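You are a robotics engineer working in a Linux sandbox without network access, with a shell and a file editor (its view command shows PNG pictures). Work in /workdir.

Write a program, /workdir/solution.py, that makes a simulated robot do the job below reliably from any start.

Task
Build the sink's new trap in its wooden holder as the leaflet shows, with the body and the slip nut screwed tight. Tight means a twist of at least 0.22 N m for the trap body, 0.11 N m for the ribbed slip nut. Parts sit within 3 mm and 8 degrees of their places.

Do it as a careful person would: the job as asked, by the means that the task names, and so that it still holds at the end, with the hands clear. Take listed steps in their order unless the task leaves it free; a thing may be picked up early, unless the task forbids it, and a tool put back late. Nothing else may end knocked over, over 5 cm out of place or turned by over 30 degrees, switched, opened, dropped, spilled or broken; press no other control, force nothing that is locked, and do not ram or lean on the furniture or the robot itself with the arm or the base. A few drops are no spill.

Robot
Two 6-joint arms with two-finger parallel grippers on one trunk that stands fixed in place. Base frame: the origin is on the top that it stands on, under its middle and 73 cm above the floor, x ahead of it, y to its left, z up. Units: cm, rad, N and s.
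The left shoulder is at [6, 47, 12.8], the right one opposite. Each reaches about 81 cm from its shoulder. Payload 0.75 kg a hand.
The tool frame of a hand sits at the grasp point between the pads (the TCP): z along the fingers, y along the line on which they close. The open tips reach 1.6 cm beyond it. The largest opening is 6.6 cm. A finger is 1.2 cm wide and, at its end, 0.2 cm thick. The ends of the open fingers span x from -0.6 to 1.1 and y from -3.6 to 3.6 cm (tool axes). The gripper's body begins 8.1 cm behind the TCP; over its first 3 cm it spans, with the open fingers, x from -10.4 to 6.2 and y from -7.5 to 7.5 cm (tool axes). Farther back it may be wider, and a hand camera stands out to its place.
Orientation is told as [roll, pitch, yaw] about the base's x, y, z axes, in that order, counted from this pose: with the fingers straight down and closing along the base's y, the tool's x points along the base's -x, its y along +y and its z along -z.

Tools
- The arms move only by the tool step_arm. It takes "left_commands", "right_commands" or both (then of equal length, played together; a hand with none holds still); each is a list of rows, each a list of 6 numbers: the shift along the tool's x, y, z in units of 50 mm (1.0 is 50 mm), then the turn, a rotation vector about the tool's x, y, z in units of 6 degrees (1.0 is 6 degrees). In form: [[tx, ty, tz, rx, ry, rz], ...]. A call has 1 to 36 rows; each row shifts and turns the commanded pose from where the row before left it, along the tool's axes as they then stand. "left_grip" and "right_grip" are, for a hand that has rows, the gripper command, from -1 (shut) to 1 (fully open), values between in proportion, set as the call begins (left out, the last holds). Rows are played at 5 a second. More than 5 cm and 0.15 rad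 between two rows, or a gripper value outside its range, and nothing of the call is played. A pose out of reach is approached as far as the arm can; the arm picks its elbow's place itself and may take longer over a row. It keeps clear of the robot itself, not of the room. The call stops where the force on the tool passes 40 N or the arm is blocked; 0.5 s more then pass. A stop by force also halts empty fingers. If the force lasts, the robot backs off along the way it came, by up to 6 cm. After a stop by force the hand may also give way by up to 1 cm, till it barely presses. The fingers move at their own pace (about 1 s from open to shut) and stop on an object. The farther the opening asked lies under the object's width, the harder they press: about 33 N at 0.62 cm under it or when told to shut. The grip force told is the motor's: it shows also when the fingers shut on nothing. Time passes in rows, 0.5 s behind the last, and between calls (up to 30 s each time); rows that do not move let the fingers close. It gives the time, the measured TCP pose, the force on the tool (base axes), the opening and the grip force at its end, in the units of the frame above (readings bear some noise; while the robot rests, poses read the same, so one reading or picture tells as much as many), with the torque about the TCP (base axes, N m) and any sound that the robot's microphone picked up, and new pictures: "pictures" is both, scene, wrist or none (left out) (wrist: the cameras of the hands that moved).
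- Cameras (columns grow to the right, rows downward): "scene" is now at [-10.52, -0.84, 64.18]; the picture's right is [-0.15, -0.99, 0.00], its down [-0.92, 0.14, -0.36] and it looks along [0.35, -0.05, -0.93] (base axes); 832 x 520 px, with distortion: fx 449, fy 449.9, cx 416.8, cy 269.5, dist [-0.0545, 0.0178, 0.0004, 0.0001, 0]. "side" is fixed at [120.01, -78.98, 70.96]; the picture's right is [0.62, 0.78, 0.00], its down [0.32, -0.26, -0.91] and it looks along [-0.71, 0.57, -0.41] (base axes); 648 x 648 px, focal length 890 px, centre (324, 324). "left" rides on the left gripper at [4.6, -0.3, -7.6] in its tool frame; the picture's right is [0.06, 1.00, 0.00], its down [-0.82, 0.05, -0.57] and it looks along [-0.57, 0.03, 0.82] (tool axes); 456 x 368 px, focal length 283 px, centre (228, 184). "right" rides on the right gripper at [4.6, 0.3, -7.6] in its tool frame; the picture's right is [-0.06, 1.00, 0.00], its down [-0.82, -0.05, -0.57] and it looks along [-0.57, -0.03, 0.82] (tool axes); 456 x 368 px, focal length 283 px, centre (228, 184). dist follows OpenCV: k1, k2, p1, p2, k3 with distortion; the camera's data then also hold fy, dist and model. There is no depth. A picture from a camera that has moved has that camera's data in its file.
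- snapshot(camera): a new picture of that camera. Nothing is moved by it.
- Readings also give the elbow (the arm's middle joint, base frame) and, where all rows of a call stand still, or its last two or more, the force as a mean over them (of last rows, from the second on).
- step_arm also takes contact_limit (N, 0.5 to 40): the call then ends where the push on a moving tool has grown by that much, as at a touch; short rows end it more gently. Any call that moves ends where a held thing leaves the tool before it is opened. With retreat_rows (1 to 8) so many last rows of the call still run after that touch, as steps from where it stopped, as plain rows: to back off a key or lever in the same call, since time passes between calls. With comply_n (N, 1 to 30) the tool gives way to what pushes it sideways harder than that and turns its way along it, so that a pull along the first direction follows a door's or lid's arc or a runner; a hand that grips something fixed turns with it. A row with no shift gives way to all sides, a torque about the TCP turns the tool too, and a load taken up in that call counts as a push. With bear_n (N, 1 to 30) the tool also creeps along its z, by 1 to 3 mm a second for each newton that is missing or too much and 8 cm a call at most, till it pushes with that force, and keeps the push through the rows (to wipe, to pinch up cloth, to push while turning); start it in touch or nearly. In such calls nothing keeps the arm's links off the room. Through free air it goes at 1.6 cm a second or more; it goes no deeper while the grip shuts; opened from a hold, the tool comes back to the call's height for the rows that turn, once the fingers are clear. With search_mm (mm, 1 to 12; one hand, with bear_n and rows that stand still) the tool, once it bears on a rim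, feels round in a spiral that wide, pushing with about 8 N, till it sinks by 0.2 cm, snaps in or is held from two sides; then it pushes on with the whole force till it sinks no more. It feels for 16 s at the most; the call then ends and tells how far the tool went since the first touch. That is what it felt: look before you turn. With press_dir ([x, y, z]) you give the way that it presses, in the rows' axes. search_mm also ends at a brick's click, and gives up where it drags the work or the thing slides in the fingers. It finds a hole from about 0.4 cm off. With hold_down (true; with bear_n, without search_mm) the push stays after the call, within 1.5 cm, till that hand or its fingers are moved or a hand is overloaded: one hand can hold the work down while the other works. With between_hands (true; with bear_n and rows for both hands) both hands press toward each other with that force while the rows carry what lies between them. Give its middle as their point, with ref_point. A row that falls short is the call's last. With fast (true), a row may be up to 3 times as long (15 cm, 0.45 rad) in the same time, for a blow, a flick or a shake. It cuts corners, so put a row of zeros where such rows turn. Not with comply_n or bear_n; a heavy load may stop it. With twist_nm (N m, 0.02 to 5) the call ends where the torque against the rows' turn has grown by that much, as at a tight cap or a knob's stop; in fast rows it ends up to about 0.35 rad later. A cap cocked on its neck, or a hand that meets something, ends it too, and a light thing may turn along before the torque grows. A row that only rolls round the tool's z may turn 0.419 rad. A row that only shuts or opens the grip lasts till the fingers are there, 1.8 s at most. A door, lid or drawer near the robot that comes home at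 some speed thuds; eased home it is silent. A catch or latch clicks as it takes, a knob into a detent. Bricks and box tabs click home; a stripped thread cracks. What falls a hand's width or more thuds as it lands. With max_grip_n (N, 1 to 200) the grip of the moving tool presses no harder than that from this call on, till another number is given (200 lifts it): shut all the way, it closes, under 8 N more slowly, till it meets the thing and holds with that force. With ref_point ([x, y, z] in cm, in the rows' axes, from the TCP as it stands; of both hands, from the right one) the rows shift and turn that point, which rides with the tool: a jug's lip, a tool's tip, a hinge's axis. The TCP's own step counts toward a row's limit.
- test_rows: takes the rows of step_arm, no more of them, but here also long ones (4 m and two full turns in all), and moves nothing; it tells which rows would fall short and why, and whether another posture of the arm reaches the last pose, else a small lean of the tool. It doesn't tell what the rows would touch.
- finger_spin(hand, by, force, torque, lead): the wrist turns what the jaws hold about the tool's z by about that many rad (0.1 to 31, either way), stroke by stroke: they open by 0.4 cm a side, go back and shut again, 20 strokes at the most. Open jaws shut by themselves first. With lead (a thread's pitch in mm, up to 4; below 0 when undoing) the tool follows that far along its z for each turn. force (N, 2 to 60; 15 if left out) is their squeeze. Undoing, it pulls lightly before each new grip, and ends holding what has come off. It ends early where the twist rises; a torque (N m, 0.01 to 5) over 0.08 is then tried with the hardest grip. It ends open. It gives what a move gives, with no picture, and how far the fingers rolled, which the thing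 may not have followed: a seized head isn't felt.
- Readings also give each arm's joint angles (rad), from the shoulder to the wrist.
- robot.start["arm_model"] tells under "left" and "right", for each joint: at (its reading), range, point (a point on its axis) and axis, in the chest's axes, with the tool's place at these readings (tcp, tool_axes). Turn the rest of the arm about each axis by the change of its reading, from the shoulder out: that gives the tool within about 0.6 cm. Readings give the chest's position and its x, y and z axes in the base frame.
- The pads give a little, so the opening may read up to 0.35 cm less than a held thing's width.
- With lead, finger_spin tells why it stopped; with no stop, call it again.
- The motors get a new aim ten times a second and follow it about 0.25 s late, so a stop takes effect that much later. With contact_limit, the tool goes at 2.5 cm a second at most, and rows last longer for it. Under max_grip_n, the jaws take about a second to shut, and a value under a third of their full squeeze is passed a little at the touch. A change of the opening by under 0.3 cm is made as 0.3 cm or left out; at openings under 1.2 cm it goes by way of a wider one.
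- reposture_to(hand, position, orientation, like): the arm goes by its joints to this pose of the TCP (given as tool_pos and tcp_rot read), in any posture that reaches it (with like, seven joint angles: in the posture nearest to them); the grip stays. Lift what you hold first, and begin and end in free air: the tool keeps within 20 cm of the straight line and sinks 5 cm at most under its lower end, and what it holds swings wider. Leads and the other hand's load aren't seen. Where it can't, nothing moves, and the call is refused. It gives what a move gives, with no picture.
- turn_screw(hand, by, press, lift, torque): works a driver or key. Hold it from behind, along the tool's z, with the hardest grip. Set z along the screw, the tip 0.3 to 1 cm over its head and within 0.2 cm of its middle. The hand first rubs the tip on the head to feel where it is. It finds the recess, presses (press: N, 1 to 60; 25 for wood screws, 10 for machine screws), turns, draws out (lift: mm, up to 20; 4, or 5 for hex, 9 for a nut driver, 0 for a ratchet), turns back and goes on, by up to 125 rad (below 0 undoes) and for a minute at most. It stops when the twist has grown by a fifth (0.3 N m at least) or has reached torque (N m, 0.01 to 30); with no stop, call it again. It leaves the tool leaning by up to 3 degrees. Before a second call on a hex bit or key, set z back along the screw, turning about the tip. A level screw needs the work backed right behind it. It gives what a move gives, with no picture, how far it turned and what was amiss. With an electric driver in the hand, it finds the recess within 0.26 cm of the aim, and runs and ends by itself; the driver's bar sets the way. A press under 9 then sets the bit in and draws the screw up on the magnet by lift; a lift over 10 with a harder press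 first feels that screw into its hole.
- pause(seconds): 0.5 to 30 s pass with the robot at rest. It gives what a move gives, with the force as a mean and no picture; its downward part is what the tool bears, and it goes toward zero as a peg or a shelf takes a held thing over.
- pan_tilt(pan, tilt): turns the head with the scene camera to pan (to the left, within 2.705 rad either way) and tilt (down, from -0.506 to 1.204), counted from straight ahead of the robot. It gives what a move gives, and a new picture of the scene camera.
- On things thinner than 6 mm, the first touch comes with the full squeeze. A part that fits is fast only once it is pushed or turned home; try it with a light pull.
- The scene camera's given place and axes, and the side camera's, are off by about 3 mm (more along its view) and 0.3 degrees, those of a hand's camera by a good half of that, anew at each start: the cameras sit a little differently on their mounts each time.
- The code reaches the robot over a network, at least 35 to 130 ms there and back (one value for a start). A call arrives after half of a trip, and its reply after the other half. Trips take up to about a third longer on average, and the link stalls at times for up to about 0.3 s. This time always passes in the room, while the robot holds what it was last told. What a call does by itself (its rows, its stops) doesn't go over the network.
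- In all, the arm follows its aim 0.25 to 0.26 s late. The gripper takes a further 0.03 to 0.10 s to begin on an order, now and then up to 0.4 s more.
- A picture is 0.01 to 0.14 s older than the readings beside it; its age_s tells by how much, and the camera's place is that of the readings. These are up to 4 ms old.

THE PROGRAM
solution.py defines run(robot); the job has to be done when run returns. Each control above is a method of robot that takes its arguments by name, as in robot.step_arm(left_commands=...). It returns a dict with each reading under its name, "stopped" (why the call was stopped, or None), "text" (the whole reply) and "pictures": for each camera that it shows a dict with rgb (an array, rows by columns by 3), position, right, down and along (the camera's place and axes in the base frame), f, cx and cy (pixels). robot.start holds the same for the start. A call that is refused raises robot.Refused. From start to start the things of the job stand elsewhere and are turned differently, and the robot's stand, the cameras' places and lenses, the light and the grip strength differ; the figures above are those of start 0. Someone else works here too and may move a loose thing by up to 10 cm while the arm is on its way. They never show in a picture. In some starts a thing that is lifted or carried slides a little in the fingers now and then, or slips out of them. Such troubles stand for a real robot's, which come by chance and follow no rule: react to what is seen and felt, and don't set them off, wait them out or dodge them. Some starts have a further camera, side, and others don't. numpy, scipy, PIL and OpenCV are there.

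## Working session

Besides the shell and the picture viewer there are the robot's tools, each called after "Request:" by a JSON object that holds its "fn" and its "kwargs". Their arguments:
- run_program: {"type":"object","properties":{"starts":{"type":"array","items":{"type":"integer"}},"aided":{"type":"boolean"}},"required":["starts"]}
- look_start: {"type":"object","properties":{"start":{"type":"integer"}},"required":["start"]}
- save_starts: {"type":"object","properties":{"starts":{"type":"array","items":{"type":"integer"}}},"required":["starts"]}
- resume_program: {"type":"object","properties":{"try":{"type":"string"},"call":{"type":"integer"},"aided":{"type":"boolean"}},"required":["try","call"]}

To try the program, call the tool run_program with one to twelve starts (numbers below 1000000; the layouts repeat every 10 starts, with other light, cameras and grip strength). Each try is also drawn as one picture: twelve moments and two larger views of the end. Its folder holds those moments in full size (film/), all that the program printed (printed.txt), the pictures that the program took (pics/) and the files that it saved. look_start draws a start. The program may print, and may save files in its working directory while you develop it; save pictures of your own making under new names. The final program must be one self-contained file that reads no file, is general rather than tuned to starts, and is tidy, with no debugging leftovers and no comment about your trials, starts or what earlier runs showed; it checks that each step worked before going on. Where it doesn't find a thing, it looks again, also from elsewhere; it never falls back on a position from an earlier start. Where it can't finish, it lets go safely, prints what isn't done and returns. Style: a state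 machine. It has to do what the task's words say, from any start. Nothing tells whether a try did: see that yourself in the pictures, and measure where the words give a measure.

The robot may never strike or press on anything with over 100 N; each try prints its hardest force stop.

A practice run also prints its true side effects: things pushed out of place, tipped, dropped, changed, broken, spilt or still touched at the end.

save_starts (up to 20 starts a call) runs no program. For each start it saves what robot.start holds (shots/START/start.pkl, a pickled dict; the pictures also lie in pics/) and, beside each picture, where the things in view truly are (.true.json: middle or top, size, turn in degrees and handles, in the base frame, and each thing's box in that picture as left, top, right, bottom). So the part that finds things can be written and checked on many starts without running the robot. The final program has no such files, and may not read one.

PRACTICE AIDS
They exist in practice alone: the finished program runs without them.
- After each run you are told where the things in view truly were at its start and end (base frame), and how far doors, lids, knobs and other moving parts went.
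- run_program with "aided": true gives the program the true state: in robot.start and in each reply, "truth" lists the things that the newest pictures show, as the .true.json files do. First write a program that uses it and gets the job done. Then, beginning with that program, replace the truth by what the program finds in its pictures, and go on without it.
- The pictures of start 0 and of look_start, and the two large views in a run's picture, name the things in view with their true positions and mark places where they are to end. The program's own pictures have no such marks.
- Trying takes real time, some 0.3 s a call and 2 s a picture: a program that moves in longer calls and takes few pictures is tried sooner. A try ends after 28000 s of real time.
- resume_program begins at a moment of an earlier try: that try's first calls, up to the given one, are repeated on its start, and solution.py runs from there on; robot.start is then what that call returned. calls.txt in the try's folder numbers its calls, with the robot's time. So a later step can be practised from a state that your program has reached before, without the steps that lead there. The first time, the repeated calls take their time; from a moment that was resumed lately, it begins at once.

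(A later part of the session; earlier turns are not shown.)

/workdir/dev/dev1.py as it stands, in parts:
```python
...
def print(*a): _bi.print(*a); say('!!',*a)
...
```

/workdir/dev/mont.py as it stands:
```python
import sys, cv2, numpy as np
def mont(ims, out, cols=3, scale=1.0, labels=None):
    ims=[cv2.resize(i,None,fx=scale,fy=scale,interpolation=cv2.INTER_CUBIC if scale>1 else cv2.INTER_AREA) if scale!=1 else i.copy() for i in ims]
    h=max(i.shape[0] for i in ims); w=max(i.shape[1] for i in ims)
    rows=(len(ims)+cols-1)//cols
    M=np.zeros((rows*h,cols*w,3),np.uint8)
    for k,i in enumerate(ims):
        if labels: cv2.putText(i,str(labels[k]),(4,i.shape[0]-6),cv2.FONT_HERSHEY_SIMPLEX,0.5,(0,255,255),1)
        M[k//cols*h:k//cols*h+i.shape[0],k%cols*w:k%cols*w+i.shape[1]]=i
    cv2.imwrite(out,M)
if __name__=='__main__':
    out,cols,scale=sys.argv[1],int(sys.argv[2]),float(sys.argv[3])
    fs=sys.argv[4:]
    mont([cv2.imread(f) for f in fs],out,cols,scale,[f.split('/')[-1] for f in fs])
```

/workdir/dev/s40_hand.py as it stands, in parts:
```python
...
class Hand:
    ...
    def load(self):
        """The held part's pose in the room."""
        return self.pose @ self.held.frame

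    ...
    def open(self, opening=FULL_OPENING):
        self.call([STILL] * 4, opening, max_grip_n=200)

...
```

```bash
cd /workdir/dev; cat dev0.py dev1.py; cat last.sh show.sh
```

```text
# ---------------------------------------------------------------- dev helpers
import pickle as _pk, time as _time
np.set_printoptions(suppress=True, linewidth=200, precision=2)
_f = open('log.txt', 'w')
def say(*a): _f.write(' '.join(str(x) for x in a)+'\n'); _f.flush()
NAMES={'trap cup':'cup','black seal':'seal','inlet pipe':'pipe','red washer':'washer','steel waste fitting':'fitting','trap body':'body','ribbed slip nut':'nut','seal rest':'rest'}
def true_frame(t):
    c=np.array(t['centre'],float); a=math.radians(t['yaw'])
    c[2]=t['foot_top_z'][0]
    if t['name']=='trap body': c[:2]-=1.25*np.array([math.cos(a),math.sin(a)])
    return pose(c,about_z(a))
def overlay(v,bodies,occ=(),sc=2):
    im=cv2.resize(v.rgb[:,:,::-1].astype(np.uint8),None,fx=sc,fy=sc,interpolation=cv2.INTER_CUBIC)
    for b in bodies:
        P,T=v.outline(b,list(bodies)+list(occ),5)
        if not len(P): continue
        px,n=v.trace(b.frame,P,T); o,w=v.find_edges(px,n,2.0)
        for p,oo,ww in zip(px,o,w):
            col=(0,255,0) if ww>0 and abs(oo)<0.7 else (0,0,255)
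            cv2.circle(im,(int((p[0]+.5)*sc*16-8),int((p[1]+.5)*sc*16-8)),14,col,-1,cv2.LINE_AA,4)
    return im
_n=[0]
def shot(tag,v,bodies,occ=()):
    _n[0]+=1; cv2.imwrite('o%03d_%s.jpg'%(_n[0],tag),overlay(v,bodies,occ),[cv2.IMWRITE_JPEG_QUALITY,90]); return _n[0]
def tw(t): return 'mm %s deg %s'%(np.round(t[:3]*10,1),np.round(np.degrees(t[3:]),1))
def brief(r,h):
    keys=[k for k in r if k not in ('text','pictures','truth','time','stopped') and not k.startswith(('left_','right_','chest','head')) and 'joints allow' not in k]
    return 't%.1f F%s T%s w%.2f g%.0f stop=%s %s'%(r['time'],r[h+'_wrist_force'],r[h+'_ft_torque'],r[h+'_width'],r[h+'_grasp_force'],r['stopped'],{k:r[k] for k in keys})
class Rec:
    """records calls"""
    def __init__(s,robot): s._r=robot; s.start=robot.start; s.Refused=robot.Refused; s.log=[]
    def __getattr__(s,n):
        f=getattr(s._r,n)
        def g(**k):
            r=f(**k); s.log.append((n,k,{a:b for a,b in r.items() if a!='pictures'})); return r
        return g
    def dump(s,extra=None): _pk.dump(({k:v for k,v in s.start.items() if k!='pictures'},s.log,extra),open('rec.pkl','wb'))
# ---- dev wrapper: logging, checkpoints, resume
import io as _io, os as _os, traceback as _tb, builtins as _bi
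_T0=_time.time(); _G=globals()
def print(*a): _bi.print(*a); say('!!',*a)
class Counted:
    def __init__(s,robot,n=0): s._r=robot; s.start=robot.start; s.Refused=robot.Refused; s.n=n; s.t=robot.start.get('time',0); s.truth={}; s.last=None
    def __getattr__(s,k):
        f=getattr(s._r,k)
        def g(**kw):
            s.n+=1; r=f(**kw); s.t=r.get('time',s.t); s.last=r
            for t in r.get('truth',[]): s.truth[NAMES.get(t['name'],t['name'])]=t
            if r.get('stopped'): say('      STOP',s.n,r['stopped'][:150])
            if k=='test_rows' and 'short' in r['text']: say('      test',r['text'][:200])
            for key in r:
                if 'sound' in key or 'heard' in key: say('      SOUND',s.n,key,r[key])
            return r
        return g
def _pid(o):
    if isinstance(o,Counted): return 'robot'
    if isinstance(o,type) and _G.get(o.__name__) is o and o.__module__==Job.__module__: return 'cls:'+o.__name__
    if isinstance(o,list):
        for k,v in SHAPES.items():
            if o is v: return 'shape:'+k
    if isinstance(o,np.ndarray) and o.size>50000: return 'big'
def _dump(job,state,path):
    p=_pk.Pickler(open(path,'wb')); p.persistent_id=_pid; p.dump((job,state))
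def _load(path,robot):
    u=_pk.Unpickler(open(path,'rb')); u.persistent_load=lambda i:robot if i=='robot' else None if i=='big' else _G[i[4:]] if i.startswith('cls:') else SHAPES[i[6:]]
    return u.load()
_look=Bench.look; _tag=['']
def _look2(s,hand):
    t0=_time.process_time(); p0=hand.pose; v=_look(s,hand); bs=[b for b in s.things.values() if b.seen>=8]; txt=''
    if hand.held:
        h=hand.held; txt='[%s %.2f/%d at %s ax %s] '%(h.name,h.support,h.seen,h.frame[:3,3],np.degrees(h.frame[:2,2]).round(1))
        r=v.riders; v.riders=r[:1]; n=shot(_tag[0],v,bs+[Body(h.name,h.pieces,v.frame@inverse(hand.mount)@h.frame)],s.bodies()); v.riders=r
    else: n=shot(_tag[0],v,bs,s.bodies())
    d=twist_between(p0,hand.pose)
    say('   look',n,hand.side[0],txt+' '.join('%s %.2f/%d'%(b.name,b.support,b.seen) for b in bs),'| d %.1fmm %.1fdeg'%(norm(d[:3])*10,math.degrees(norm(d[3:]))),'%.1fs'%(_time.process_time()-t0))
    return v
Bench.look=_look2
def _wrap(cls,name,fmt):
    f=getattr(cls,name)
    def g(s,*a,**k):
        t0=_time.process_time(); r=f(s,*a,**k); m=fmt(s,a,r,_time.process_time()-t0)
        if m: say('     ',m)
        return r
    g.__name__=name; setattr(cls,name,g)
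_trace=[]
_sh=Hand.shift
def _shift(s,*a,**k):
    r=_sh(s,*a,**k); _trace.append((s.pose,s.push)); return r
Hand.shift=_shift
def _steps(s,t):
    f=s.held.frame if s.held else np.eye(4); o=' '.join('(%.1f %.1f %.1f|%.0f)'%(*((p@f-t@f)[:3,3]*10),F) for p,F in _trace[-14:]); _trace.clear(); return o
_wrap(Hand,'lower_to',lambda s,a,r,t:(len(_trace),_trace.clear(),'lower %s mm F%.1f %s'%((-s.miss(a[0])*10).round(1),s.push,'' if r else 'BLOCKED'))[2])
_wrap(Hand,'land',lambda s,a,r,t:'land '+_steps(s,a[0]))
def _sag(s,a,r,t):
    d=twist_between(s.aim,s.reading); b=s.arm.bearing(s.aim[:3,3]); Rz=about_z(-b)
    return 'move %s reach %.0f z %.0f roll %.1f sag %s %s miss %s'%(s.side[0],norm((s.aim[:3,3]-s.arm.shoulder)[:2]),s.aim[2,3],s.arm.roll(s.aim),(Rz@d[:3]*10).round(1),np.degrees(Rz@d[3:]).round(1),(-s.miss(a[-1])*10).round(1))
_wrap(Hand,'move',_sag)
_wrap(Hand,'open',lambda s,a,r,t:a and a[0]<6 and 'open %.2f w%.2f'%(a[0],s.opening))
_rise=Hand.rise
def _rise2(s,h):
    p=s.pose; r=_rise(s,h); d=twist_between(p,s.pose); Rz=about_z(-s.arm.bearing(p[:3,3])); _trace.clear()
    say('      rise %.1f reach %.0f: %s %s'%(h,norm((p[:3,3]-s.arm.shoulder)[:2]),(Rz@d[:3]*10).round(1),np.degrees(Rz@d[3:]).round(1))); return r
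Hand.rise=_rise2
_J=[]; _call=Hand.call
def _call2(s,rows,*a,**k):
    r=_call(s,rows,*a,**k); _J.append(dict(side=s.side,aim=s.aim,reading=s.reading,joints=s.joints,cmd=s.arm.joints_for(s.aim),got=s.arm.joints_for(s.reading),push=s.push,w=s.opening,rows=rows,stopped=r['stopped'],tag=_tag[0],n=s.robot.n)); return r
Hand.call=_call2
def nextparam():
    L=open('/workdir/dev/queue.txt').read().strip().split('\n'); n=int(L[0]); return eval(L[1+len([d for d in _os.listdir('/workdir/runs') if int(d[:3])>n])-1])
_wrap(Bench,'darkness',lambda s,a,r,t:'darkness %.2f'%r)
_wrap(Job,'feel_for_pocket',lambda s,a,r,t:'pocket '+' '.join('%.1f/%.2f|%.0f'%(math.degrees(heading(p)),p[2,3],F) for p,F in _trace))
_wrap(Planner,'grip_for',lambda s,a,r,t:r and 'grip %s lean %.2f roll %.1f %.1fs'%(a[0].side,lean(r.pose()),a[0].arm.roll(r.pose()),t))
_wrap(Hand,'shut',lambda s,a,r,t:'shut w%.2f'%s.opening)
_wrap(Hand,'find_mount',lambda s,a,r,t:'mount %s %s'%(r,s.mount[:3,3]))
_wrap(Hand,'roll_by',lambda s,a,r,t:'roll %.2f -> %.2f T%.2f F%.1f %s'%(a[0],s.arm.roll(s.pose),s.twist,s.push,(s.pose@s.held.frame)[:3,3]))
_wrap(Planner,'route',lambda s,a,r,t:(r is None or t>1.5) and 'route %s to %s %.1fs'%(r and len(r),a[1][:3,3],t))
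_wrap(Bench,'read_yaw',lambda s,a,r,t:'yaw %s %.1f'%(r,math.degrees(heading(s.things[a[1]].frame))%60))
def _found(s,a,r,t):
    shot('scan',a[0].view,[b for b in s.things.values()],s.bodies())
    return 'scan %d -> %s %.1fs'%(_n[0],' '.join('%s %s %.2f'%(b.name,b.frame[:3,3].round(1),b.support) for b in s.things.values()),t)
def _stray(s,a,r,t):
    shot('stray',a[0].view,[b for _,b in r[:1]],s.bodies())
    return 'stray %d -> %s %.1fs'%(_n[0],' | '.join('%.2f %s tilt %.0f h %.0f %.2f/%d'%(l,carry(b.frame,UP*PARTS[b.name].height/2).round(1),math.degrees(tilt_of(b.frame)),math.degrees(math.atan2(b.frame[1,2],b.frame[0,2])),b.support,b.seen) for l,b in r[:3]),t)
_wrap(Bench,'find_stray',_stray)
_fs=Bench.find_stray
def _fs2(s,scan,name):
    _pk.dump(dict(pic=dict(rgb=scan.view.rgb.astype(np.uint8)),view={k:v for k,v in vars(scan.view).items() if k in('frame','focal','centre','dist','size','doubt')},riders=[(b.name,b.frame,[(vars(p)) for p in b.pieces] if b.name=='fingers' else None) for b in scan.view.riders],
        things={k:(b.frame,b.doubt) for k,b in s.things.items()},fixed=[(b.name,b.frame) for b in s.fixed],table=s.table,stack=s.stack,name=name,truth=_R[0].truth.get(name)),open('stray%03d.pkl'%(_n[0]+1),'wb'))
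    return _fs(s,scan,name)
Bench.find_stray=_fs2; _R=[None]
_wrap(Planner,'free_spot',lambda s,a,r,t:'free spot %s %.1fs'%(r is not None and '%s tilt %.0f lean %.2f roll %.1f'%(r[:3,3],math.degrees(tilt_of(r)),lean(r@inverse(a[0].held.frame)),a[0].arm.roll(r@inverse(a[0].held.frame))),t))
_wrap(Bench,'find_parts',_found)
import random as _random
def _drop(job,mode,rng):
    hand=job.hand; part=job.part; p=hand.pose; frac=rng.uniform(0.35,0.9); way=None
    if mode in 'BC':
        seat=pose(job.bench.axis(part.lands)); above=part.mouth-part.lands+3.0
        turned=job.planner.best_of(hand,job.planner.putting_options(hand,seat,above))
        if turned is not None:
            goal=raised(seat,above)@turned@inverse(hand.held.frame); way=job.planner.route(hand,goal)
            if mode=='C':
                hand.move(*way); job.see_hold(); goal=pose((rng.gauss(0,.25),rng.gauss(0,.25),-rng.uniform(0,2)))@goal; way=[goal]; frac=1.0
    if way is None:
        for _ in range(60):
            goal=pose((rng.uniform(-5,5),rng.uniform(-5,5),rng.uniform(0,4)))@p
            if mode in 'DE': goal=goal@pose(axes=leaning(rng.choice([-0.9,1.1,1.3]) if mode=='E' else rng.choice([-0.6,0.6,0.9])))
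            if job.planner.room(hand,[goal])>1.5:
                way=job.planner.route(hand,goal)
                if way and hand.can_go(*way): break
        if mode in 'DE': frac=1.0
    play=hand.play
    def split(aims,**k):
        n=min(len(aims)-1,max(1,int(len(aims)*frac))); r=play(aims[:n],**k); return r or play(aims[n:]+aims[-1:]*2,opening=min(6.6,hand.opening+1.5),**k)
    hand.play=split
    try: hand.move(*way)
    finally: del hand.play
    hand.open(); hand.shut(part.force); say('   DROP',mode,'from',hand.load[:3,3]); job.feel_hold()
    return job.place
def run(robot):
    R=Counted(robot); state=None; _R[0]=R
    if robot.start.get('time',1)>0.5:
        d,n=open('/workdir/dev/resume.txt').read().split()[:2]; R.n=int(n)
        job,name=_load('/workdir/runs/%s/ck%s.pkl'%(d,n),R); state=getattr(job,name)
        if not hasattr(job,'detours'): job.detours=collections.Counter(); job.guesses=[]
        job.bench.fixed=[Body(b.name,SHAPES[b.name],b.frame) for b in job.bench.fixed]
        if _os.path.exists('/workdir/dev/patch.py'): 
            env=dict(_G,job=job,state=state); exec(open('/workdir/dev/patch.py').read(),env); state=env['state']
    else: job=Job(R); state=job.survey
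    stop=open('/workdir/dev/stop.txt').read().split() if _os.path.exists('/workdir/dev/stop.txt') else []
    plan=open('/workdir/dev/drops.txt').read().split() if _os.path.exists('/workdir/dev/drops.txt') else []
    rng=_random.Random(int(abs(robot.start['left_tool_pos'][0]*100)))
    if not hasattr(job,'dropped'): job.dropped=[]
    while state:
        modes=dict(w.split(':') for w in plan if ':' in w)
        if 'table' in plan and job.todo and (job.name not in modes or job.name in job.dropped and (job.detours[job.name]>8 and not job.hand.held or state==job.place or state==job.pick and job.name!='seal' and tilt_of(job.grip.body.frame)<0.01)):
            if job.hand.held: job.attempt(job.set_down)
            say('== TABLE DONE',job.name,job.detours[job.name],R.truth.get(job.name)); job.todo.pop(0); job.guesses=[]; state=job.choose; continue
        if state==job.place and job.name in modes and job.name not in job.dropped:
            job.dropped.append(job.name); mode=rng.choice(modes[job.name])
            def drop(): return _drop(job,mode,rng)
            state=job.attempt(drop); continue
        _tag[0]=job.name+'_'+state.__name__
        t=R.truth.get(job.name); b=job.bench.things.get(job.name) if state.__name__!='choose' else None
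        if state.__name__=='choose' and job.bench.stack: t=R.truth.get(job.bench.stack[-1]); b=job.bench.things.get(job.bench.stack[-1])
        say('== %s %s call %d t %.0f real %.0f cpu %.0f'%(job.name,state.__name__,R.n,R.t,_time.time()-_T0,_time.process_time()),job.hand.side,
            'est %s %.1fdeg'%((b.frame[:3,3]-job.bench.axis(0)*(b.name in job.bench.stack)),math.degrees(lean(b.frame))) if b else '','true %s yaw %s tilt %s'%(t['centre'],t['yaw'],t['tilt']) if t else '')
        _dump(job,state.__name__,'ck%d.pkl'%R.n)
        if _tag[0] in stop or ('setback' in stop and sum(job.detours.values())>=int(stop[stop.index('setback')+1])): break
        try: state=job.attempt(state)
        except Exception: say(_tb.format_exc()); raise
    _pk.dump(_J,open('joints.pkl','wb'))
    say('END todo',job.todo,'setbacks',dict(job.detours),'calls',R.n,'t %.0f real %.0f'%(R.t,_time.time()-_T0))
#!/bin/bash
cd /workdir/runs; d=$(ls -d */ | tail -1); echo $d; awk "/$1/{f=1} f" $d/log.txt | grep -v "${2:-zzzz}" | cut -c1-${3:-170}; cat $d/printed.txt | tail -5
#!/bin/bash
# show.sh cols scale glob...
cd /workdir/runs; d=${RUN:-$(ls -d */ | tail -1)}; cd $d; c=$1; s=$2; shift; shift; python3 ../../dev/mont.py /workdir/v/m.jpg $c $s $(ls $@)
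```

```bash
cd /workdir/runs; grep -v "^      move\|^      rise\|lower \[" 044_start105/log.txt | cut -c1-230 | awk '/pipe choose/{f=1} f' | head -150
```

```text
== pipe choose call 256 t 507 real 718 cpu 140 left  true [25.5, 11.3, 3.8] yaw -170.0 tilt 0
      grip left lean 0.00 roll -0.0 0.1s
== pipe pick call 257 t 507 real 719 cpu 140 left est [25.86 11.3  -0.  ] 0.0deg true [25.5, 11.3, 3.8] yaw -170.0 tilt 0
   look 62 l holder 0.75/230 pipe 0.75/83 | d 0.9mm 0.3deg 0.1s
   look 63 l holder 0.70/170 pipe 0.94/137 | d 0.4mm 0.1deg 0.1s
   look 64 l holder 0.68/120 nut 0.00/23 pipe 0.94/200 | d 0.6mm 0.1deg 0.2s
      shut w3.08
   look 65 l [pipe 0.88/181 at [0.36 0.03 6.27] ax [-0.2 -0.1]] holder 0.73/263 | d 0.3mm 0.0deg 0.2s
      shut w0.00
   DROP D from [22.6   8.01  9.45]
!! setback while at drop (pipe): the fingers are empty
== pipe recover call 279 t 545 real 766 cpu 141 left est [22.6   8.01  0.  ] 0.0deg true [22.6, 15.7, 1.6] yaw 38.0 tilt 90
== pipe choose call 280 t 546 real 767 cpu 141 left  true [22.6, 15.7, 1.6] yaw 38.0 tilt 90
== pipe examine call 280 t 546 real 767 cpu 141 left est [22.6   8.01  0.  ] 0.0deg true [22.6, 15.7, 1.6] yaw 38.0 tilt 90
   look 66 l holder 0.75/324 washer 0.00/40 nut 0.79/81 pipe 0.07/96 | d 0.5mm 0.2deg 0.4s
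      stray 67 -> 0.89 [22.9 15.8  1.7] tilt 89 h -53 0.99/68 | 0.79 [22.9 15.7  1.6] tilt 91 h 127 0.88/89 | 0.78 [22.9 15.7  1.6] tilt 90 h 127 0.88/88 4.0s
   look 68 l holder 0.76/187 rest 0.68/117 cup 0.89/91 seal 0.87/31 pipe 0.84/76 | d 0.6mm 0.1deg 0.3s
== pipe choose call 287 t 560 real 787 cpu 146 left  true [22.6, 15.7, 1.6] yaw 38.0 tilt 90
      grip left lean 0.90 roll 0.2 0.0s
== pipe pick call 288 t 560 real 787 cpu 146 left est [20.54 18.81  1.62] 88.4deg true [22.6, 15.7, 1.6] yaw 38.0 tilt 90
   look 69 l holder 0.80/161 nut 0.55/31 pipe 0.96/28 | d 1.1mm 0.1deg 0.2s
   look 70 l holder 0.77/150 rest 0.93/40 pipe 0.83/154 | d 0.4mm 0.1deg 0.2s
      STOP 295 stopped in row 28 (left hand): the force on the tool passed its limit at 59 N (the readings are from after the stop); the commanded pose is now the me
   look 71 l holder 0.88/138 rest 1.00/56 pipe 0.71/116 | d 0.8mm 0.0deg 0.5s
      shut w0.00
!! setback while at pick (pipe): the fingers are empty
== pipe recover call 297 t 583 real 813 cpu 147 left est [19.18 17.72  0.  ] 0.0deg true [23.6, 15.4, 1.6] yaw 60.0 tilt 90
== pipe choose call 298 t 586 real 816 cpu 147 left  true [23.6, 15.4, 1.6] yaw 60.0 tilt 90
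== pipe examine call 298 t 586 real 816 cpu 147 left est [19.18 17.72  0.  ] 0.0deg true [23.6, 15.4, 1.6] yaw 60.0 tilt 90
   look 72 l holder 0.78/247 rest 0.68/105 washer 0.00/11 nut 0.77/66 cup 0.93/147 seal 0.75/113 pipe 0.12/103 | d 0.9mm 0.1deg 0.4s
      stray 73 -> 0.78 [23.8 15.6  1.7] tilt 88 h -30 0.88/68 | 0.76 [23.9 15.5  1.6] tilt 90 h 150 0.85/93 | 0.53 [23.9 15.5  1.7] tilt 90 h 150 0.77/93 3.7s
   look 74 l holder 0.78/244 rest 0.76/107 cup 0.93/81 pipe 0.73/79 | d 0.4mm 0.1deg 0.2s
== pipe choose call 305 t 600 real 835 cpu 152 left  true [23.6, 15.4, 1.6] yaw 60.0 tilt 90
      grip left lean 0.20 roll 0.5 0.1s
== pipe pick call 306 t 600 real 836 cpu 152 left est [20.48 17.47  1.64] 88.2deg true [23.6, 15.4, 1.6] yaw 60.0 tilt 90
   look 75 l holder 0.75/138 rest 0.83/24 pipe 1.00/75 | d 0.9mm 0.1deg 0.2s
   look 76 l holder 0.78/100 rest 0.87/45 pipe 0.99/102 | d 0.3mm 0.1deg 0.2s
   look 77 l holder 0.52/46 rest 0.90/61 pipe 0.93/181 | d 0.3mm 0.1deg 0.1s
      shut w3.08
   look 78 l [pipe 0.89/151 at [ 3.81 -0.    0.13] ax [-56.3   0.4]] holder 0.76/127 rest 0.85/27 | d 0.4mm 0.1deg 0.2s
== pipe set_down call 321 t 622 real 863 cpu 153 left  true [23.6, 15.7, 7.9] yaw 60.0 tilt 90
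      free spot [22.14 18.26  1.63] tilt 90 lean 0.19 roll 0.0 0.5s
   look 79 l [pipe 0.77/152 at [3.82 0.   0.12] ax [-56.3   0.2]] holder 0.64/104 | d 0.3mm 0.0deg 0.1s
      land (0.2 0.6 4.7|3) (0.4 0.1 2.0|2) (0.5 -1.4 0.5|3) (0.6 -1.7 0.2|10)
== pipe choose call 333 t 638 real 894 cpu 154 left  true [23.2, 14.4, 1.6] yaw 30.0 tilt 90
== pipe examine call 333 t 638 real 894 cpu 154 left est [22.2  18.08  1.66] 89.8deg true [23.2, 14.4, 1.6] yaw 30.0 tilt 90
   look 80 l holder 0.80/174 rest 0.68/99 washer 0.00/32 nut 0.76/55 cup 0.94/95 seal 0.84/106 pipe 0.79/66 | d 0.3mm 0.1deg 0.5s
      stray 81 -> 0.82 [23.4 14.6  1.8] tilt 88 h -60 0.85/66 | 0.76 [23.5 14.5  1.7] tilt 90 h 120 0.78/88 | 0.57 [23.5 14.5  1.7] tilt 90 h 120 0.78/88 3.6s
   look 82 l holder 0.76/209 rest 0.78/117 cup 0.89/63 pipe 0.88/73 | d 0.4mm 0.1deg 0.2s
== pipe choose call 340 t 650 real 915 cpu 159 left  true [23.2, 14.4, 1.6] yaw 30.0 tilt 90
      grip left lean 0.20 roll 0.0 0.0s
== pipe pick call 341 t 650 real 915 cpu 159 left est [21.57 17.85  1.64] 88.5deg true [23.2, 14.4, 1.6] yaw 30.0 tilt 90
   look 83 l holder 0.90/183 pipe 1.00/75 | d 0.8mm 0.1deg 0.1s
   look 84 l holder 0.78/144 pipe 0.99/111 | d 0.2mm 0.1deg 0.2s
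   look 85 l holder 0.81/104 nut 0.04/46 pipe 0.86/181 | d 0.3mm 0.2deg 0.2s
      shut w3.08
   look 86 l [pipe 0.76/150 at [ 3.88 -0.03  0.16] ax [-56.1   0.5]] holder 0.87/166 | d 0.2mm 0.1deg 0.1s
== pipe set_down call 357 t 675 real 948 cpu 160 left  true [23.1, 14.3, 8.1] yaw 29.0 tilt 90
      free spot [22.13 18.25  1.63] tilt 90 lean 0.20 roll -0.0 0.5s
   look 87 l [pipe 0.75/150 at [ 3.88 -0.04  0.16] ax [-56.1   0.8]] holder 0.66/105 | d 0.2mm 0.0deg 0.2s
      land (-0.0 1.1 1.7|1) (0.6 -1.2 0.7|2) (0.5 -1.2 0.2|8)
== pipe choose call 368 t 689 real 973 cpu 160 left  true [23.9, 14.9, 1.6] yaw 30.0 tilt 90
== pipe examine call 368 t 689 real 973 cpu 160 left est [22.18 18.13  1.65] 89.7deg true [23.9, 14.9, 1.6] yaw 30.0 tilt 90
   look 88 l holder 0.79/168 rest 0.69/99 washer 0.00/28 nut 0.74/50 cup 0.93/91 seal 0.84/106 pipe 0.79/66 | d 0.3mm 0.1deg 0.4s
      stray 89 -> 0.86 [24.2 15.   1.7] tilt 88 h -60 0.87/68 | 0.83 [24.3 14.9  1.6] tilt 91 h 120 0.84/88 | 0.63 [24.2 14.9  1.6] tilt 90 h 120 0.83/88 3.9s
   look 90 l holder 0.72/188 rest 0.69/120 cup 0.93/44 pipe 0.89/73 | d 0.2mm 0.1deg 0.2s
== pipe choose call 375 t 702 real 991 cpu 165 left  true [23.9, 14.9, 1.6] yaw 30.0 tilt 90
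      test left hand would fall short: row 5, 6, 7, 8, 9, 10 (row 5: the arm can't take that pose from this posture; short by 0.7 cm and 0.105 rad; another posture of the arm reaches the last pose)
      grip left lean 0.20 roll -0.0 0.1s
== pipe pick call 377 t 702 real 992 cpu 166 left est [22.32 18.3   1.62] 88.4deg true [23.9, 14.9, 1.6] yaw 30.0 tilt 90
   look 91 l holder 0.85/130 pipe 1.00/75 | d 0.4mm 0.1deg 0.2s
   look 92 l holder 0.73/88 pipe 0.98/113 | d 0.2mm 0.0deg 0.1s
   look 93 l holder 0.80/45 nut 0.04/45 pipe 0.93/183 | d 0.6mm 0.3deg 0.5s
      shut w3.08
   look 94 l [pipe 0.78/152 at [ 3.87 -0.01  0.04] ax [-56.2   0.2]] holder 0.86/147 | d 0.3mm 0.1deg 0.1s
== pipe set_down call 392 t 726 real 1024 cpu 167 left  true [24.0, 14.8, 8.0] yaw 30.0 tilt 90
      free spot [22.15 18.26  1.63] tilt 90 lean 0.20 roll 0.0 0.5s
   look 95 l [pipe 0.81/151 at [ 3.88 -0.01  0.07] ax [-56.1   0.4]] holder 0.60/106 | d 0.3mm 0.0deg 0.1s
      land (0.4 0.4 3.4|2) (0.6 0.2 0.4|2) (0.7 -0.2 0.0|8)
== pipe choose call 403 t 740 real 1047 cpu 168 left  true [23.9, 15.0, 1.6] yaw 30.0 tilt 90
== pipe examine call 403 t 740 real 1047 cpu 168 left est [22.22 18.24  1.64] 89.7deg true [23.9, 15.0, 1.6] yaw 30.0 tilt 90
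   look 96 l holder 0.80/163 rest 0.68/99 washer 0.00/26 nut 0.73/45 cup 0.92/97 seal 0.84/112 pipe 0.82/65 | d 0.3mm 0.1deg 0.3s
      stray 97 -> 0.83 [24.3 15.   1.6] tilt 91 h -60 0.84/67 | 0.79 [24.3 15.   1.6] tilt 91 h 120 0.80/88 | 0.59 [24.2 15.   1.6] tilt 91 h 120 0.78/88 3.9s
   look 98 l holder 0.74/184 rest 0.76/123 cup 0.93/42 pipe 0.84/76 | d 0.3mm 0.1deg 0.3s
== pipe choose call 410 t 752 real 1065 cpu 172 left  true [23.9, 15.0, 1.6] yaw 30.0 tilt 90
      test left hand would fall short: row 5, 6 (row 5: the arm can't take that pose from this posture; short by 0.7 cm and 0.105 rad; another posture of the arm reaches the last pose)
      grip left lean 0.20 roll 0.0 0.1s
== pipe pick call 412 t 752 real 1066 cpu 173 left est [22.36 18.25  1.65] 89.4deg true [23.9, 15.0, 1.6] yaw 30.0 tilt 90
   look 99 l holder 0.87/130 pipe 1.00/73 | d 0.1mm 0.1deg 0.2s
   look 100 l holder 0.71/80 pipe 1.00/117 | d 0.5mm 0.1deg 0.2s
   look 101 l holder 0.71/35 nut 0.00/29 pipe 0.96/183 | d 0.3mm 0.1deg 0.2s
      shut w3.08
      STOP 427 stopped in row 6 (left hand): the held thing left the tool; the commanded pose is now the measured one
!! setback while at pick (pipe): the fingers are empty
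== pipe recover call 427 t 777 real 1098 cpu 173 left est [22.32 18.4   0.  ] 0.0deg true [22.7, 13.7, 1.6] yaw -146.0 tilt 90
== pipe choose call 428 t 779 real 1100 cpu 173 left  true [22.7, 13.6, 1.6] yaw -146.0 tilt 90
== pipe examine call 428 t 779 real 1100 cpu 173 left est [22.32 18.4   0.  ] 0.0deg true [22.7, 13.6, 1.6] yaw -146.0 tilt 90
   look 102 l holder 0.79/160 rest 0.69/105 nut 0.69/42 cup 0.90/103 seal 0.83/117 pipe 0.07/101 | d 0.4mm 0.2deg 0.4s
      stray 103 -> 0.75 [23.  13.8  1.7] tilt 88 h -56 0.80/70 | 0.73 [23.  13.7  1.6] tilt 91 h 124 0.78/92 | 0.61 [23.  13.6  1.6] tilt 91 h 124 0.79/92 3.7s
   look 104 l holder 0.79/258 rest 0.80/105 cup 0.92/73 pipe 0.82/77 | d 0.4mm 0.1deg 0.2s
== pipe choose call 435 t 791 real 1120 cpu 178 left  true [22.7, 13.6, 1.6] yaw -146.0 tilt 90
      grip left lean 0.20 roll 0.1 0.1s
== pipe pick call 436 t 791 real 1121 cpu 178 left est [20.85 16.91  1.66] 88.6deg true [22.7, 13.6, 1.6] yaw -146.0 tilt 90
   look 105 l holder 0.86/203 pipe 1.00/73 | d 0.7mm 0.1deg 0.1s
   look 106 l holder 0.89/132 pipe 0.98/118 | d 0.4mm 0.0deg 0.1s
   look 107 l holder 0.65/110 nut 0.00/29 pipe 0.81/181 | d 0.2mm 0.1deg 0.2s
      shut w3.08
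   look 108 l [pipe 0.73/151 at [3.84 0.01 0.05] ax [-56.1   0.2]] holder 0.86/185 | d 0.4mm 0.1deg 0.2s
== pipe set_down call 453 t 816 real 1156 cpu 179 left  true [22.7, 13.7, 8.1] yaw -148.0 tilt 90
      free spot [22.15 18.26  1.63] tilt 90 lean 0.20 roll 0.0 0.6s
   look 109 l [pipe 0.78/150 at [3.85 0.01 0.04] ax [-56.1   0.1]] holder 0.66/105 | d 0.4mm 0.0deg 0.1s
      land (-0.4 0.6 2.0|2) (-0.2 0.7 0.7|5) (0.0 0.1 0.6|9)
== pipe choose call 465 t 831 real 1185 cpu 180 left  true [25.0, 15.7, 1.6] yaw 29.0 tilt 90
== pipe examine call 465 t 831 real 1185 cpu 180 left est [22.15 18.28  1.69] 90.0deg true [25.0, 15.7, 1.6] yaw 29.0 tilt 90
   look 110 l holder 0.79/171 rest 0.66/99 washer 0.00/24 nut 0.75/52 cup 0.94/99 seal 0.85/111 pipe 0.65/66 | d 0.4mm 0.2deg 0.3s
      stray 111 -> 0.70 [25.2 15.9  1.7] tilt 88 h -61 0.80/65 | 0.69 [25.3 15.7  1.6] tilt 90 h 119 0.80/88 | 0.60 [25.3 15.7  1.6] tilt 90 h 119 0.81/88 3.7s
   look 112 l holder 0.78/139 rest 0.73/122 seal 1.00/13 pipe 0.92/71 | d 0.3mm 0.1deg 0.2s
== pipe choose call 472 t 843 real 1207 cpu 185 left  true [25.0, 15.7, 1.6] yaw 29.0 tilt 90
      test left hand would fall short: row 5, 6, 7, 8, 9, 10 (row 5: the arm can't take that pose from this posture; short by 0.8 cm and 0.122 rad; another posture of the arm reaches the last pose)
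      grip left lean 0.20 roll -0.1 0.1s
== pipe pick call 474 t 843 real 1208 cpu 185 left est [23.43 19.13  1.64] 88.3deg true [25.0, 15.7, 1.6] yaw 29.0 tilt 90
   look 113 l holder 0.78/114 pipe 1.00/73 | d 0.7mm 0.1deg 0.2s
   look 114 l holder 0.54/57 pipe 0.97/115 | d 0.5mm 0.0deg 0.1s
   look 115 l holder 0.78/18 nut 0.00/35 pipe 0.83/179 | d 0.1mm 0.0deg 0.4s
      shut w3.08
   look 116 l [pipe 0.80/151 at [ 3.92 -0.05  0.11] ax [-56.2   0.7]] holder 0.85/141 | d 0.4mm 0.0deg 0.1s
== pipe set_down call 489 t 867 real 1242 cpu 186 left  true [24.9, 15.7, 8.2] yaw 30.0 tilt 90
      free spot [22.12 18.25  1.63] tilt 90 lean 0.20 roll -0.0 0.5s
   look 117 l [pipe 0.77/150 at [ 3.92 -0.05  0.11] ax [-56.2   0.9]] holder 0.67/104 | d 0.3mm 0.0deg 0.2s
      land (0.5 -0.3 5.0|2) (0.3 0.3 3.0|2) (0.2 0.4 0.3|1) (0.4 -0.0 -0.1|7)
== pipe choose call 501 t 883 real 1269 cpu 187 left  true [23.6, 14.9, 1.6] yaw -149.0 tilt 90
== pipe examine call 501 t 883 real 1269 cpu 187 left est [22.16 18.24  1.62] 89.5deg true [23.6, 14.9, 1.6] yaw -149.0 tilt 90
   look 118 l holder 0.79/168 rest 0.67/99 washer 0.00/25 nut 0.78/51 cup 0.94/98 seal 0.83/111 pipe 0.80/66 | d 0.3mm 0.1deg 0.3s
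      stray 119 -> 0.84 [23.9 15.   1.7] tilt 88 h -59 0.85/68 | 0.80 [23.9 14.9  1.6] tilt 90 h 120 0.81/88 | 0.62 [23.8 15.1  1.8] tilt 88 h -59 0.85/68 4.0s
   look 120 l holder 0.76/195 rest 0.74/120 cup 0.90/58 pipe 0.89/73 | d 0.5mm 0.1deg 0.2s
== pipe choose call 508 t 895 real 1288 cpu 192 left  true [23.6, 14.9, 1.6] yaw -149.0 tilt 90
      test left hand would fall short: row 5, 6, 7 (row 5: the arm can't take that pose from this posture; short by 0.7 cm and 0.105 rad; another posture of the arm reaches the last pose)
      grip left lean 0.20 roll 0.0 0.1s
== pipe pick call 510 t 895 real 1288 cpu 192 left est [21.95 18.28  1.64] 88.3deg true [23.6, 14.9, 1.6] yaw -149.0 tilt 90
   look 121 l holder 0.85/151 pipe 1.00/73 | d 0.8mm 0.1deg 0.1s
   look 122 l holder 0.77/101 pipe 0.95/118 | d 0.1mm 0.1deg 0.2s
   look 123 l holder 0.70/56 nut 0.00/39 pipe 0.79/183 | d 0.2mm 0.1deg 0.2s
      shut w3.08
   look 124 l [pipe 0.74/151 at [ 3.89 -0.01 -0.01] ax [-56.1   0.5]] holder 0.87/152 | d 0.5mm 0.0deg 0.2s
== pipe set_down call 525 t 919 real 1313 cpu 193 left  true [23.6, 14.9, 8.1] yaw -147.0 tilt 90
      free spot [22.14 18.25  1.63] tilt 90 lean 0.20 roll 0.0 0.5s
   look 125 l [pipe 0.79/152 at [ 3.89 -0.02 -0.01] ax [-56.1   0.6]] holder 0.63/107 | d 0.4mm 0.0deg 0.1s
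      land (0.6 -0.9 3.3|1) (-0.2 -0.8 0.5|3) (0.2 -1.6 0.4|7)
== TABLE DONE pipe 9 {'name': 'inlet pipe', 'centre': [23.6, 14.7, 1.6], 'size': [3.1, 3.1, 7.5], 'yaw': -150.0, 'tilt': 90, 'foot_top_z': [-0.2, 3.4]}
== washer choose call 537 t 934 real 1334 cpu 194 left  true [2.6, 6.0, 0.4] yaw -68.0 tilt 0
```

```bash
cd /workdir/runs; awk '/pipe pick call 288/{f=1} /pipe choose call 298/{f=0} f' 044_start105/log.txt | cut -c1-330; grep -n "^ *29[0-6] " 044_start105/calls.txt | cut -c1-300; cat 044_start105/printed.txt | tail -20; grep -v "^      move\|^      rise\|lower \[" 044_start105/log.txt | cut -c1-200 | awk '/washer choose call 537/{f=1} f' | head -80; python3 -c "
import pickle
s=pickle.load(open('/workdir/shots/0/start.pkl','rb'))
for k,v in s['arm_model']['left'].items(): print(k,v)
"
```

```text
== pipe pick call 288 t 560 real 787 cpu 146 left est [20.54 18.81  1.62] 88.4deg true [22.6, 15.7, 1.6] yaw 38.0 tilt 90
      move l reach 35 z 8 roll 0.1 sag [-0.7 -0.9  6.3] [ 0.4 -1.2 -0.2] miss [ 1.5  1.9 -0.6]
   look 69 l holder 0.80/161 nut 0.55/31 pipe 0.96/28 | d 1.1mm 0.1deg 0.2s
      lower [-16.5   4.2  -7.5] mm F1.6 
   look 70 l holder 0.77/150 rest 0.93/40 pipe 0.83/154 | d 0.4mm 0.1deg 0.2s
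      STOP 295 stopped in row 28 (left hand): the force on the tool passed its limit at 59 N (the readings are from after the stop); the commanded pose is now the me
      lower [-34.4  16.4  -3.4] mm F0.2 BLOCKED
   look 71 l holder 0.88/138 rest 1.00/56 pipe 0.71/116 | d 0.8mm 0.0deg 0.5s
      shut w0.00
!! setback while at pick (pipe): the fingers are empty
== pipe recover call 297 t 583 real 813 cpu 147 left est [19.18 17.72  0.  ] 0.0deg true [23.6, 15.4, 1.6] yaw 60.0 tilt 90
      move l reach 33 z 13 roll 0.2 sag [-4.5 -0.7 -8.4] [0.  1.3 0.1] miss [ 0.7 -2.6 -1.9]
      rise 10.5 reach 32: [  2.7  -0.5 103.1] [-0.4  0.2  0.3]
290:290 567.0 s step_arm
291:291 567.1 s snapshot
292:292 570.2 s step_arm
293:293 573.9 s step_arm
294:294 574.0 s snapshot
295:295 580.2 s step_arm
296:296 580.4 s snapshot
setback while at drop (pipe): the fingers are empty
setback while at pick (pipe): the fingers are empty
setback while at pick (pipe): the fingers are empty
setback while at pick (washer): it is not where it was seen
Traceback (most recent call last):
  File "solution.py", line 2123, in run
    state=job.attempt(drop); continue
  File "solution.py", line 1533, in attempt
    return state()
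  File "solution.py", line 2122, in drop
    def drop(): return _drop(job,mode,rng)
                       ~~~~~^^^^^^^^^^^^^^
  File "solution.py", line 2097, in _drop
    try: hand.move(*way)
         ~~~~~~~~~^^^^^^
TypeError: <run_path>._wrap.<locals>.g() argument after * must be an iterable, not NoneType
== washer choose call 537 t 934 real 1334 cpu 194 left  true [2.6, 6.0, 0.4] yaw -68.0 tilt 0
      test left hand would fall short: row 15 (row 15: the arm would meet the robot's body; short by 1.2 cm and 0.0 rad; no clear posture reaches the last pose from here; it does with the tool turned 
      grip left lean 0.50 roll -0.5 0.2s
== washer pick call 539 t 934 real 1336 cpu 194 left est [ 3.92  8.9  -0.  ] 0.0deg true [2.6, 6.0, 0.4] yaw -68.0 tilt 0
   look 126 l holder 0.53/109 washer 0.07/164 fitting 0.46/28 | d 0.8mm 0.1deg 0.3s
!! setback while at pick (washer): it is not where it was seen
== washer recover call 542 t 941 real 1342 cpu 194 left est [ 3.92  8.9  -0.  ] 0.0deg true [2.6, 6.0, 0.4] yaw -68.0 tilt 0
== washer choose call 543 t 943 real 1343 cpu 194 left  true [2.6, 6.0, 0.4] yaw -68.0 tilt 0
== washer examine call 543 t 943 real 1343 cpu 194 left est [ 3.92  8.9  -0.  ] 0.0deg true [2.6, 6.0, 0.4] yaw -68.0 tilt 0
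   look 127 l holder 0.67/212 washer 0.08/99 nut 0.83/75 fitting 0.46/68 cup 0.85/47 | d 0.3mm 0.1deg 0.4s
      stray 128 -> 0.67 [2.9 6.1 0.3] tilt 0 h 8 0.80/88 | 0.20 [2.9 7.1 2.1] tilt 91 h 76 0.30/94 | 0.18 [2.9 6.9 2.1] tilt 90 h -88 0.25/88 0.5s
   look 129 l holder 0.86/333 nut 0.70/54 cup 0.69/16 washer 0.80/95 | d 0.5mm 0.1deg 0.2s
== washer choose call 550 t 952 real 1354 cpu 196 left  true [2.6, 6.0, 0.4] yaw -68.0 tilt 0
      grip left lean 0.49 roll -0.5 0.3s
== washer pick call 551 t 952 real 1356 cpu 197 left est [ 3.06  6.08 -0.18] 2.3deg true [2.6, 6.0, 0.4] yaw -68.0 tilt 0
   look 130 l holder 0.59/61 fitting 0.82/17 washer 0.61/95 | d 0.5mm 0.1deg 0.2s
   look 131 l holder 0.45/62 fitting 0.53/17 washer 0.68/206 | d 0.2mm 0.0deg 0.2s
   look 132 l fitting 0.00/19 washer 0.67/242 | d 0.1mm 0.1deg 0.1s
      shut w4.07
   look 133 l [washer 0.66/243 at [0.77 0.   1.79] ax [-26.7   1.7]]  | d 0.0mm 0.0deg 0.1s
at [0.89431, 0.22899, 0.0, 1.32313, 0.00192, 1.60884, 0.88942]
range [[-3.05433, 3.05433], [-1.81514, 1.22173], [0.0, 0.0], [0.03491, 3.10669], [-3.05433, 3.05433], [-1.8326, 2.19911], [-3.05433, 3.05433]]
point [[6.0, 47.0, -4.8], [6.0, 47.0, 0.0], [6.0, 47.0, 0.0], [13.89, 37.17, 27.87], [26.41, 21.57, 28.24], [32.67, 13.78, 28.43], [32.53, 13.92, 17.96]]
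axis [[0.0, 0.0, -1.0], [0.7798, 0.626, 0.0], [0.0, 0.0, 0.0], [0.7798, 0.626, 0.0], [-0.6259, 0.7797, -0.0187], [0.7798, 0.626, -0.002], [0.0137, -0.0139, 0.9998]]
slides [False, False, False, False, False, False, False]
tcp [32.4, 14.06, 8.46]
tool_axes [[-0.9999, 0.0041, 0.0129], [0.0043, 0.9999, 0.0139], [-0.0129, 0.0139, -0.9998]]
```

```bash
cd /workdir/runs; grep -v "^      move\|^      rise\|lower \[" 044_start108/log.txt | cut -c1-230 | awk '/nut choose/{f=1} /fitting choose/{f=0} f' | head -40; ls 044_start108 | grep "o15[5-9]\|o16[0-2]"; cd ../dev; RUN=044_start108 ./show.sh 2 0.6 'o15[6-9]*'
```

```text
== nut choose call 451 t 1316 real 1982 cpu 681 right  true [25.1, -40.4, 1.2] yaw 34.0 tilt 0
      grip right lean 0.00 roll -0.0 0.1s
== nut pick call 452 t 1316 real 1982 cpu 681 right est [ 25.41 -40.71  -0.  ] 0.0deg true [25.1, -40.4, 1.2] yaw 34.0 tilt 0
   look 153 r nut 0.87/223 | d 1.0mm 0.0deg 0.1s
   look 154 r nut 0.87/309 | d 0.2mm 0.0deg 0.1s
   look 155 r nut 0.86/399 | d 0.1mm 0.0deg 0.1s
      shut w5.08
   look 156 r [nut 0.87/380 at [ 0.05 -0.    2.24] ax [-0.2 -0. ]]  | d 0.0mm 0.0deg 0.1s
      SOUND 470 heard thud
      shut w0.00
   DROP E from [ 21.86 -44.32  11.13]
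!! setback while at drop (nut): the fingers are empty
== nut recover call 472 t 1349 real 2022 cpu 682 right est [ 21.86 -44.32   0.  ] 0.0deg true [19.9, -44.7, 1.2] yaw 69.0 tilt 0
== nut choose call 473 t 1350 real 2024 cpu 682 right  true [19.9, -44.7, 1.2] yaw 69.0 tilt 0
== nut examine call 473 t 1350 real 2024 cpu 682 right est [ 21.86 -44.32   0.  ] 0.0deg true [19.9, -44.7, 1.2] yaw 69.0 tilt 0
   look 157 r fitting 0.00/39 nut 0.84/142 | d 16.8mm 1.6deg 0.1s
      stray 158 -> 0.78 [ 21.9 -44.3   1.2] tilt 0 h 173 0.85/142 | 0.73 [ 21.8 -44.2   1.2] tilt 179 h 67 0.80/82 | 0.35 [ 12.9 -38.6   2.4] tilt 98 h 46 0.68/107 3.6s
   look 159 r holder 0.68/41 fitting 0.64/86 pipe 0.00/12 washer 0.85/60 nut 0.85/189 | d 1.3mm 0.7deg 0.5s
== nut choose call 481 t 1371 real 2051 cpu 687 right  true [19.9, -44.7, 1.2] yaw 69.0 tilt 0
      grip right lean 0.00 roll -0.0 0.1s
== TABLE DONE nut 1 {'name': 'ribbed slip nut', 'centre': [19.9, -44.7, 1.2], 'size': [5.1, 5.1, 2.4], 'yaw': 69.0, 'tilt': 0, 'foot_top_z': [0.0, 2.4]}
o155_nut_pick.jpg
o156_nut_pick.jpg
o157_nut_examine.jpg
o158_stray.jpg
o159_nut_examine.jpg
o160_fitting_pick.jpg
o161_fitting_pick.jpg
o162_fitting_pick.jpg
```

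View /workdir/v/m.jpg

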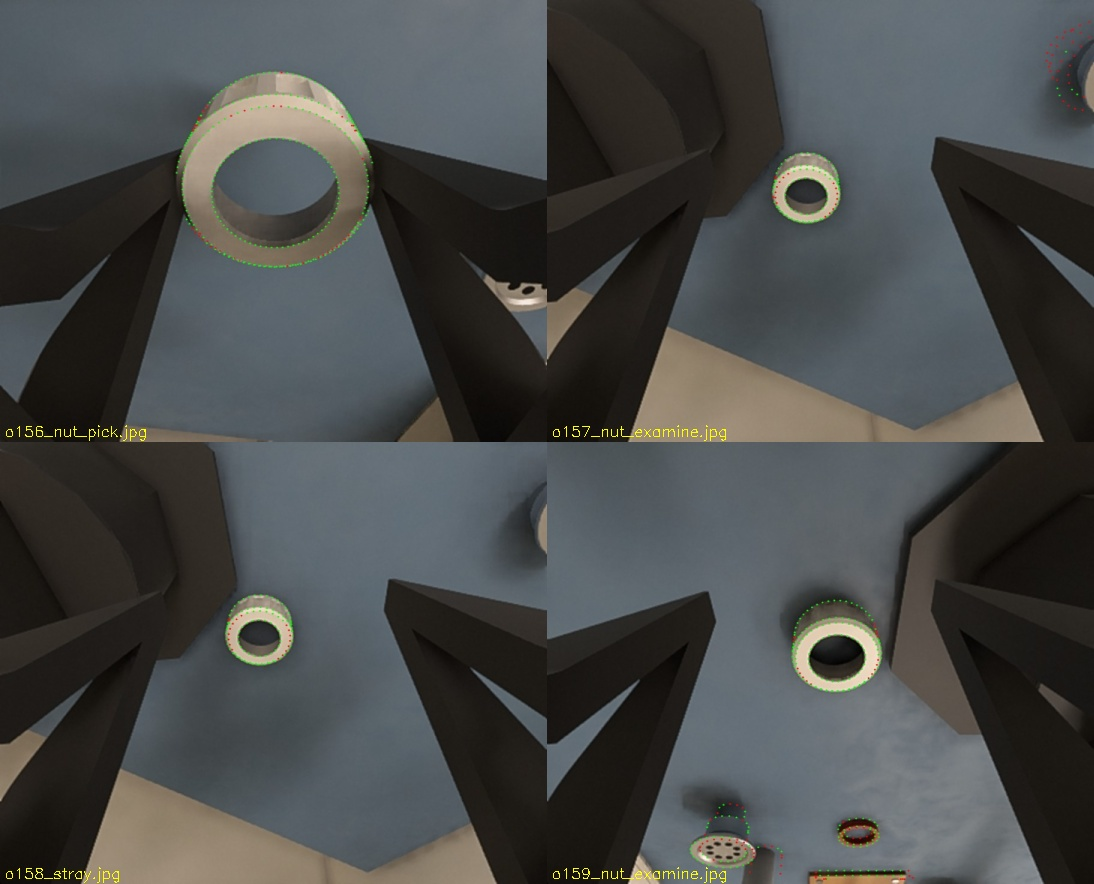

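```bash
cd /workdir/dev; cat ed.py rp.py lib.py; sed -n 1,5p ../runs/044_start108/calls.txt; ls ../runs/044_start108/pics | sed -n 1,5p
```

```text
def sub(f,*pairs):
    s=open(f).read()
    for a,b in pairs:
        assert s.count(a)==1,(f,a,s.count(a)); s=s.replace(a,b)
    open(f,'w').write(s)
def between(f,a,b,new):
    s=open(f).read(); i=s.index(a); j=s.index(b,i) if b else len(s); open(f,'w').write(s[:i]+new+s[j:])
exec(open('/workdir/dev/dm.py').read())
def picture_of(d,call):
    calls=[l.split() for l in open(d+'/calls.txt')]
    k=sum(c[3] in('snapshot','pan_tilt') for c in calls[:call])
    return [p for p in sorted(glob.glob(d+'/pics/*.png')) if '000_' not in p][k-1]
class Canned:
    def __init__(s,p): s.p=p
    def snapshot(s,camera): return {'pictures':{camera:loadpic(s.p)}}
    def test_rows(s,**k): return {}
def replay(run,ck,call):
    d='/workdir/runs/'+run; job,_=_load(d+'/ck%d.pkl'%ck,None); J=pickle.load(open(d+'/joints.pkl','rb'))
    for h in job.hands:
        h.robot=Canned(picture_of(d,call))
        for j in J:
            if ck<j['n']<call and j['side']==h.side:
                jj=np.zeros(7); jj[h.arm.used]=j['joints']; s=h.side
                h.read({s+'_tool_pos':j['reading'][:3,3],s+'_tcp_rot':Rotation.from_matrix(j['reading'][:3,:3]@FINGERS_DOWN).as_euler('xyz'),s+'_joint angles':jj,s+'_width':j.get('w',h.opening),s+'_wrist_force':[0,0,0],s+'_ft_torque':[0,0,0]})
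    for b in list(job.bench.things.values())+[h.held for h in job.hands if h.held]: b.pieces=SHAPES[b.name]
    return job
import os,glob,pickle,json
for _f in sorted(glob.glob('/workdir/dev/s[0-9][0-9]_*.py')): exec(compile(open(_f).read(),_f,'exec'))
os.chdir('/workdir/v'); exec(open('/workdir/dev/dev0.py').read())
def load(n):
    st=pickle.load(open('/workdir/shots/%d/start.pkl'%n,'rb')); T={t['name']:t for t in json.load(open('/workdir/shots/%d/pics/000_scene.true.json'%n))['things']}
    return st,{NAMES.get(k,k):t for k,t in T.items()}
import sys; sys.path.insert(0,'/workdir/dev')
from mont import mont
def tool_frame(r,h): return pose(r[h+'_tool_pos'],Rotation.from_euler('xyz',r[h+'_tcp_rot']).as_matrix()@FINGERS_DOWN)
1 1.2 s pan_tilt
2 7.3 s step_arm
3 9.7 s step_arm
4 10.7 s pan_tilt
5 21.4 s snapshot
000_left.json
000_left.png
000_right.json
000_right.png
000_scene.json
```

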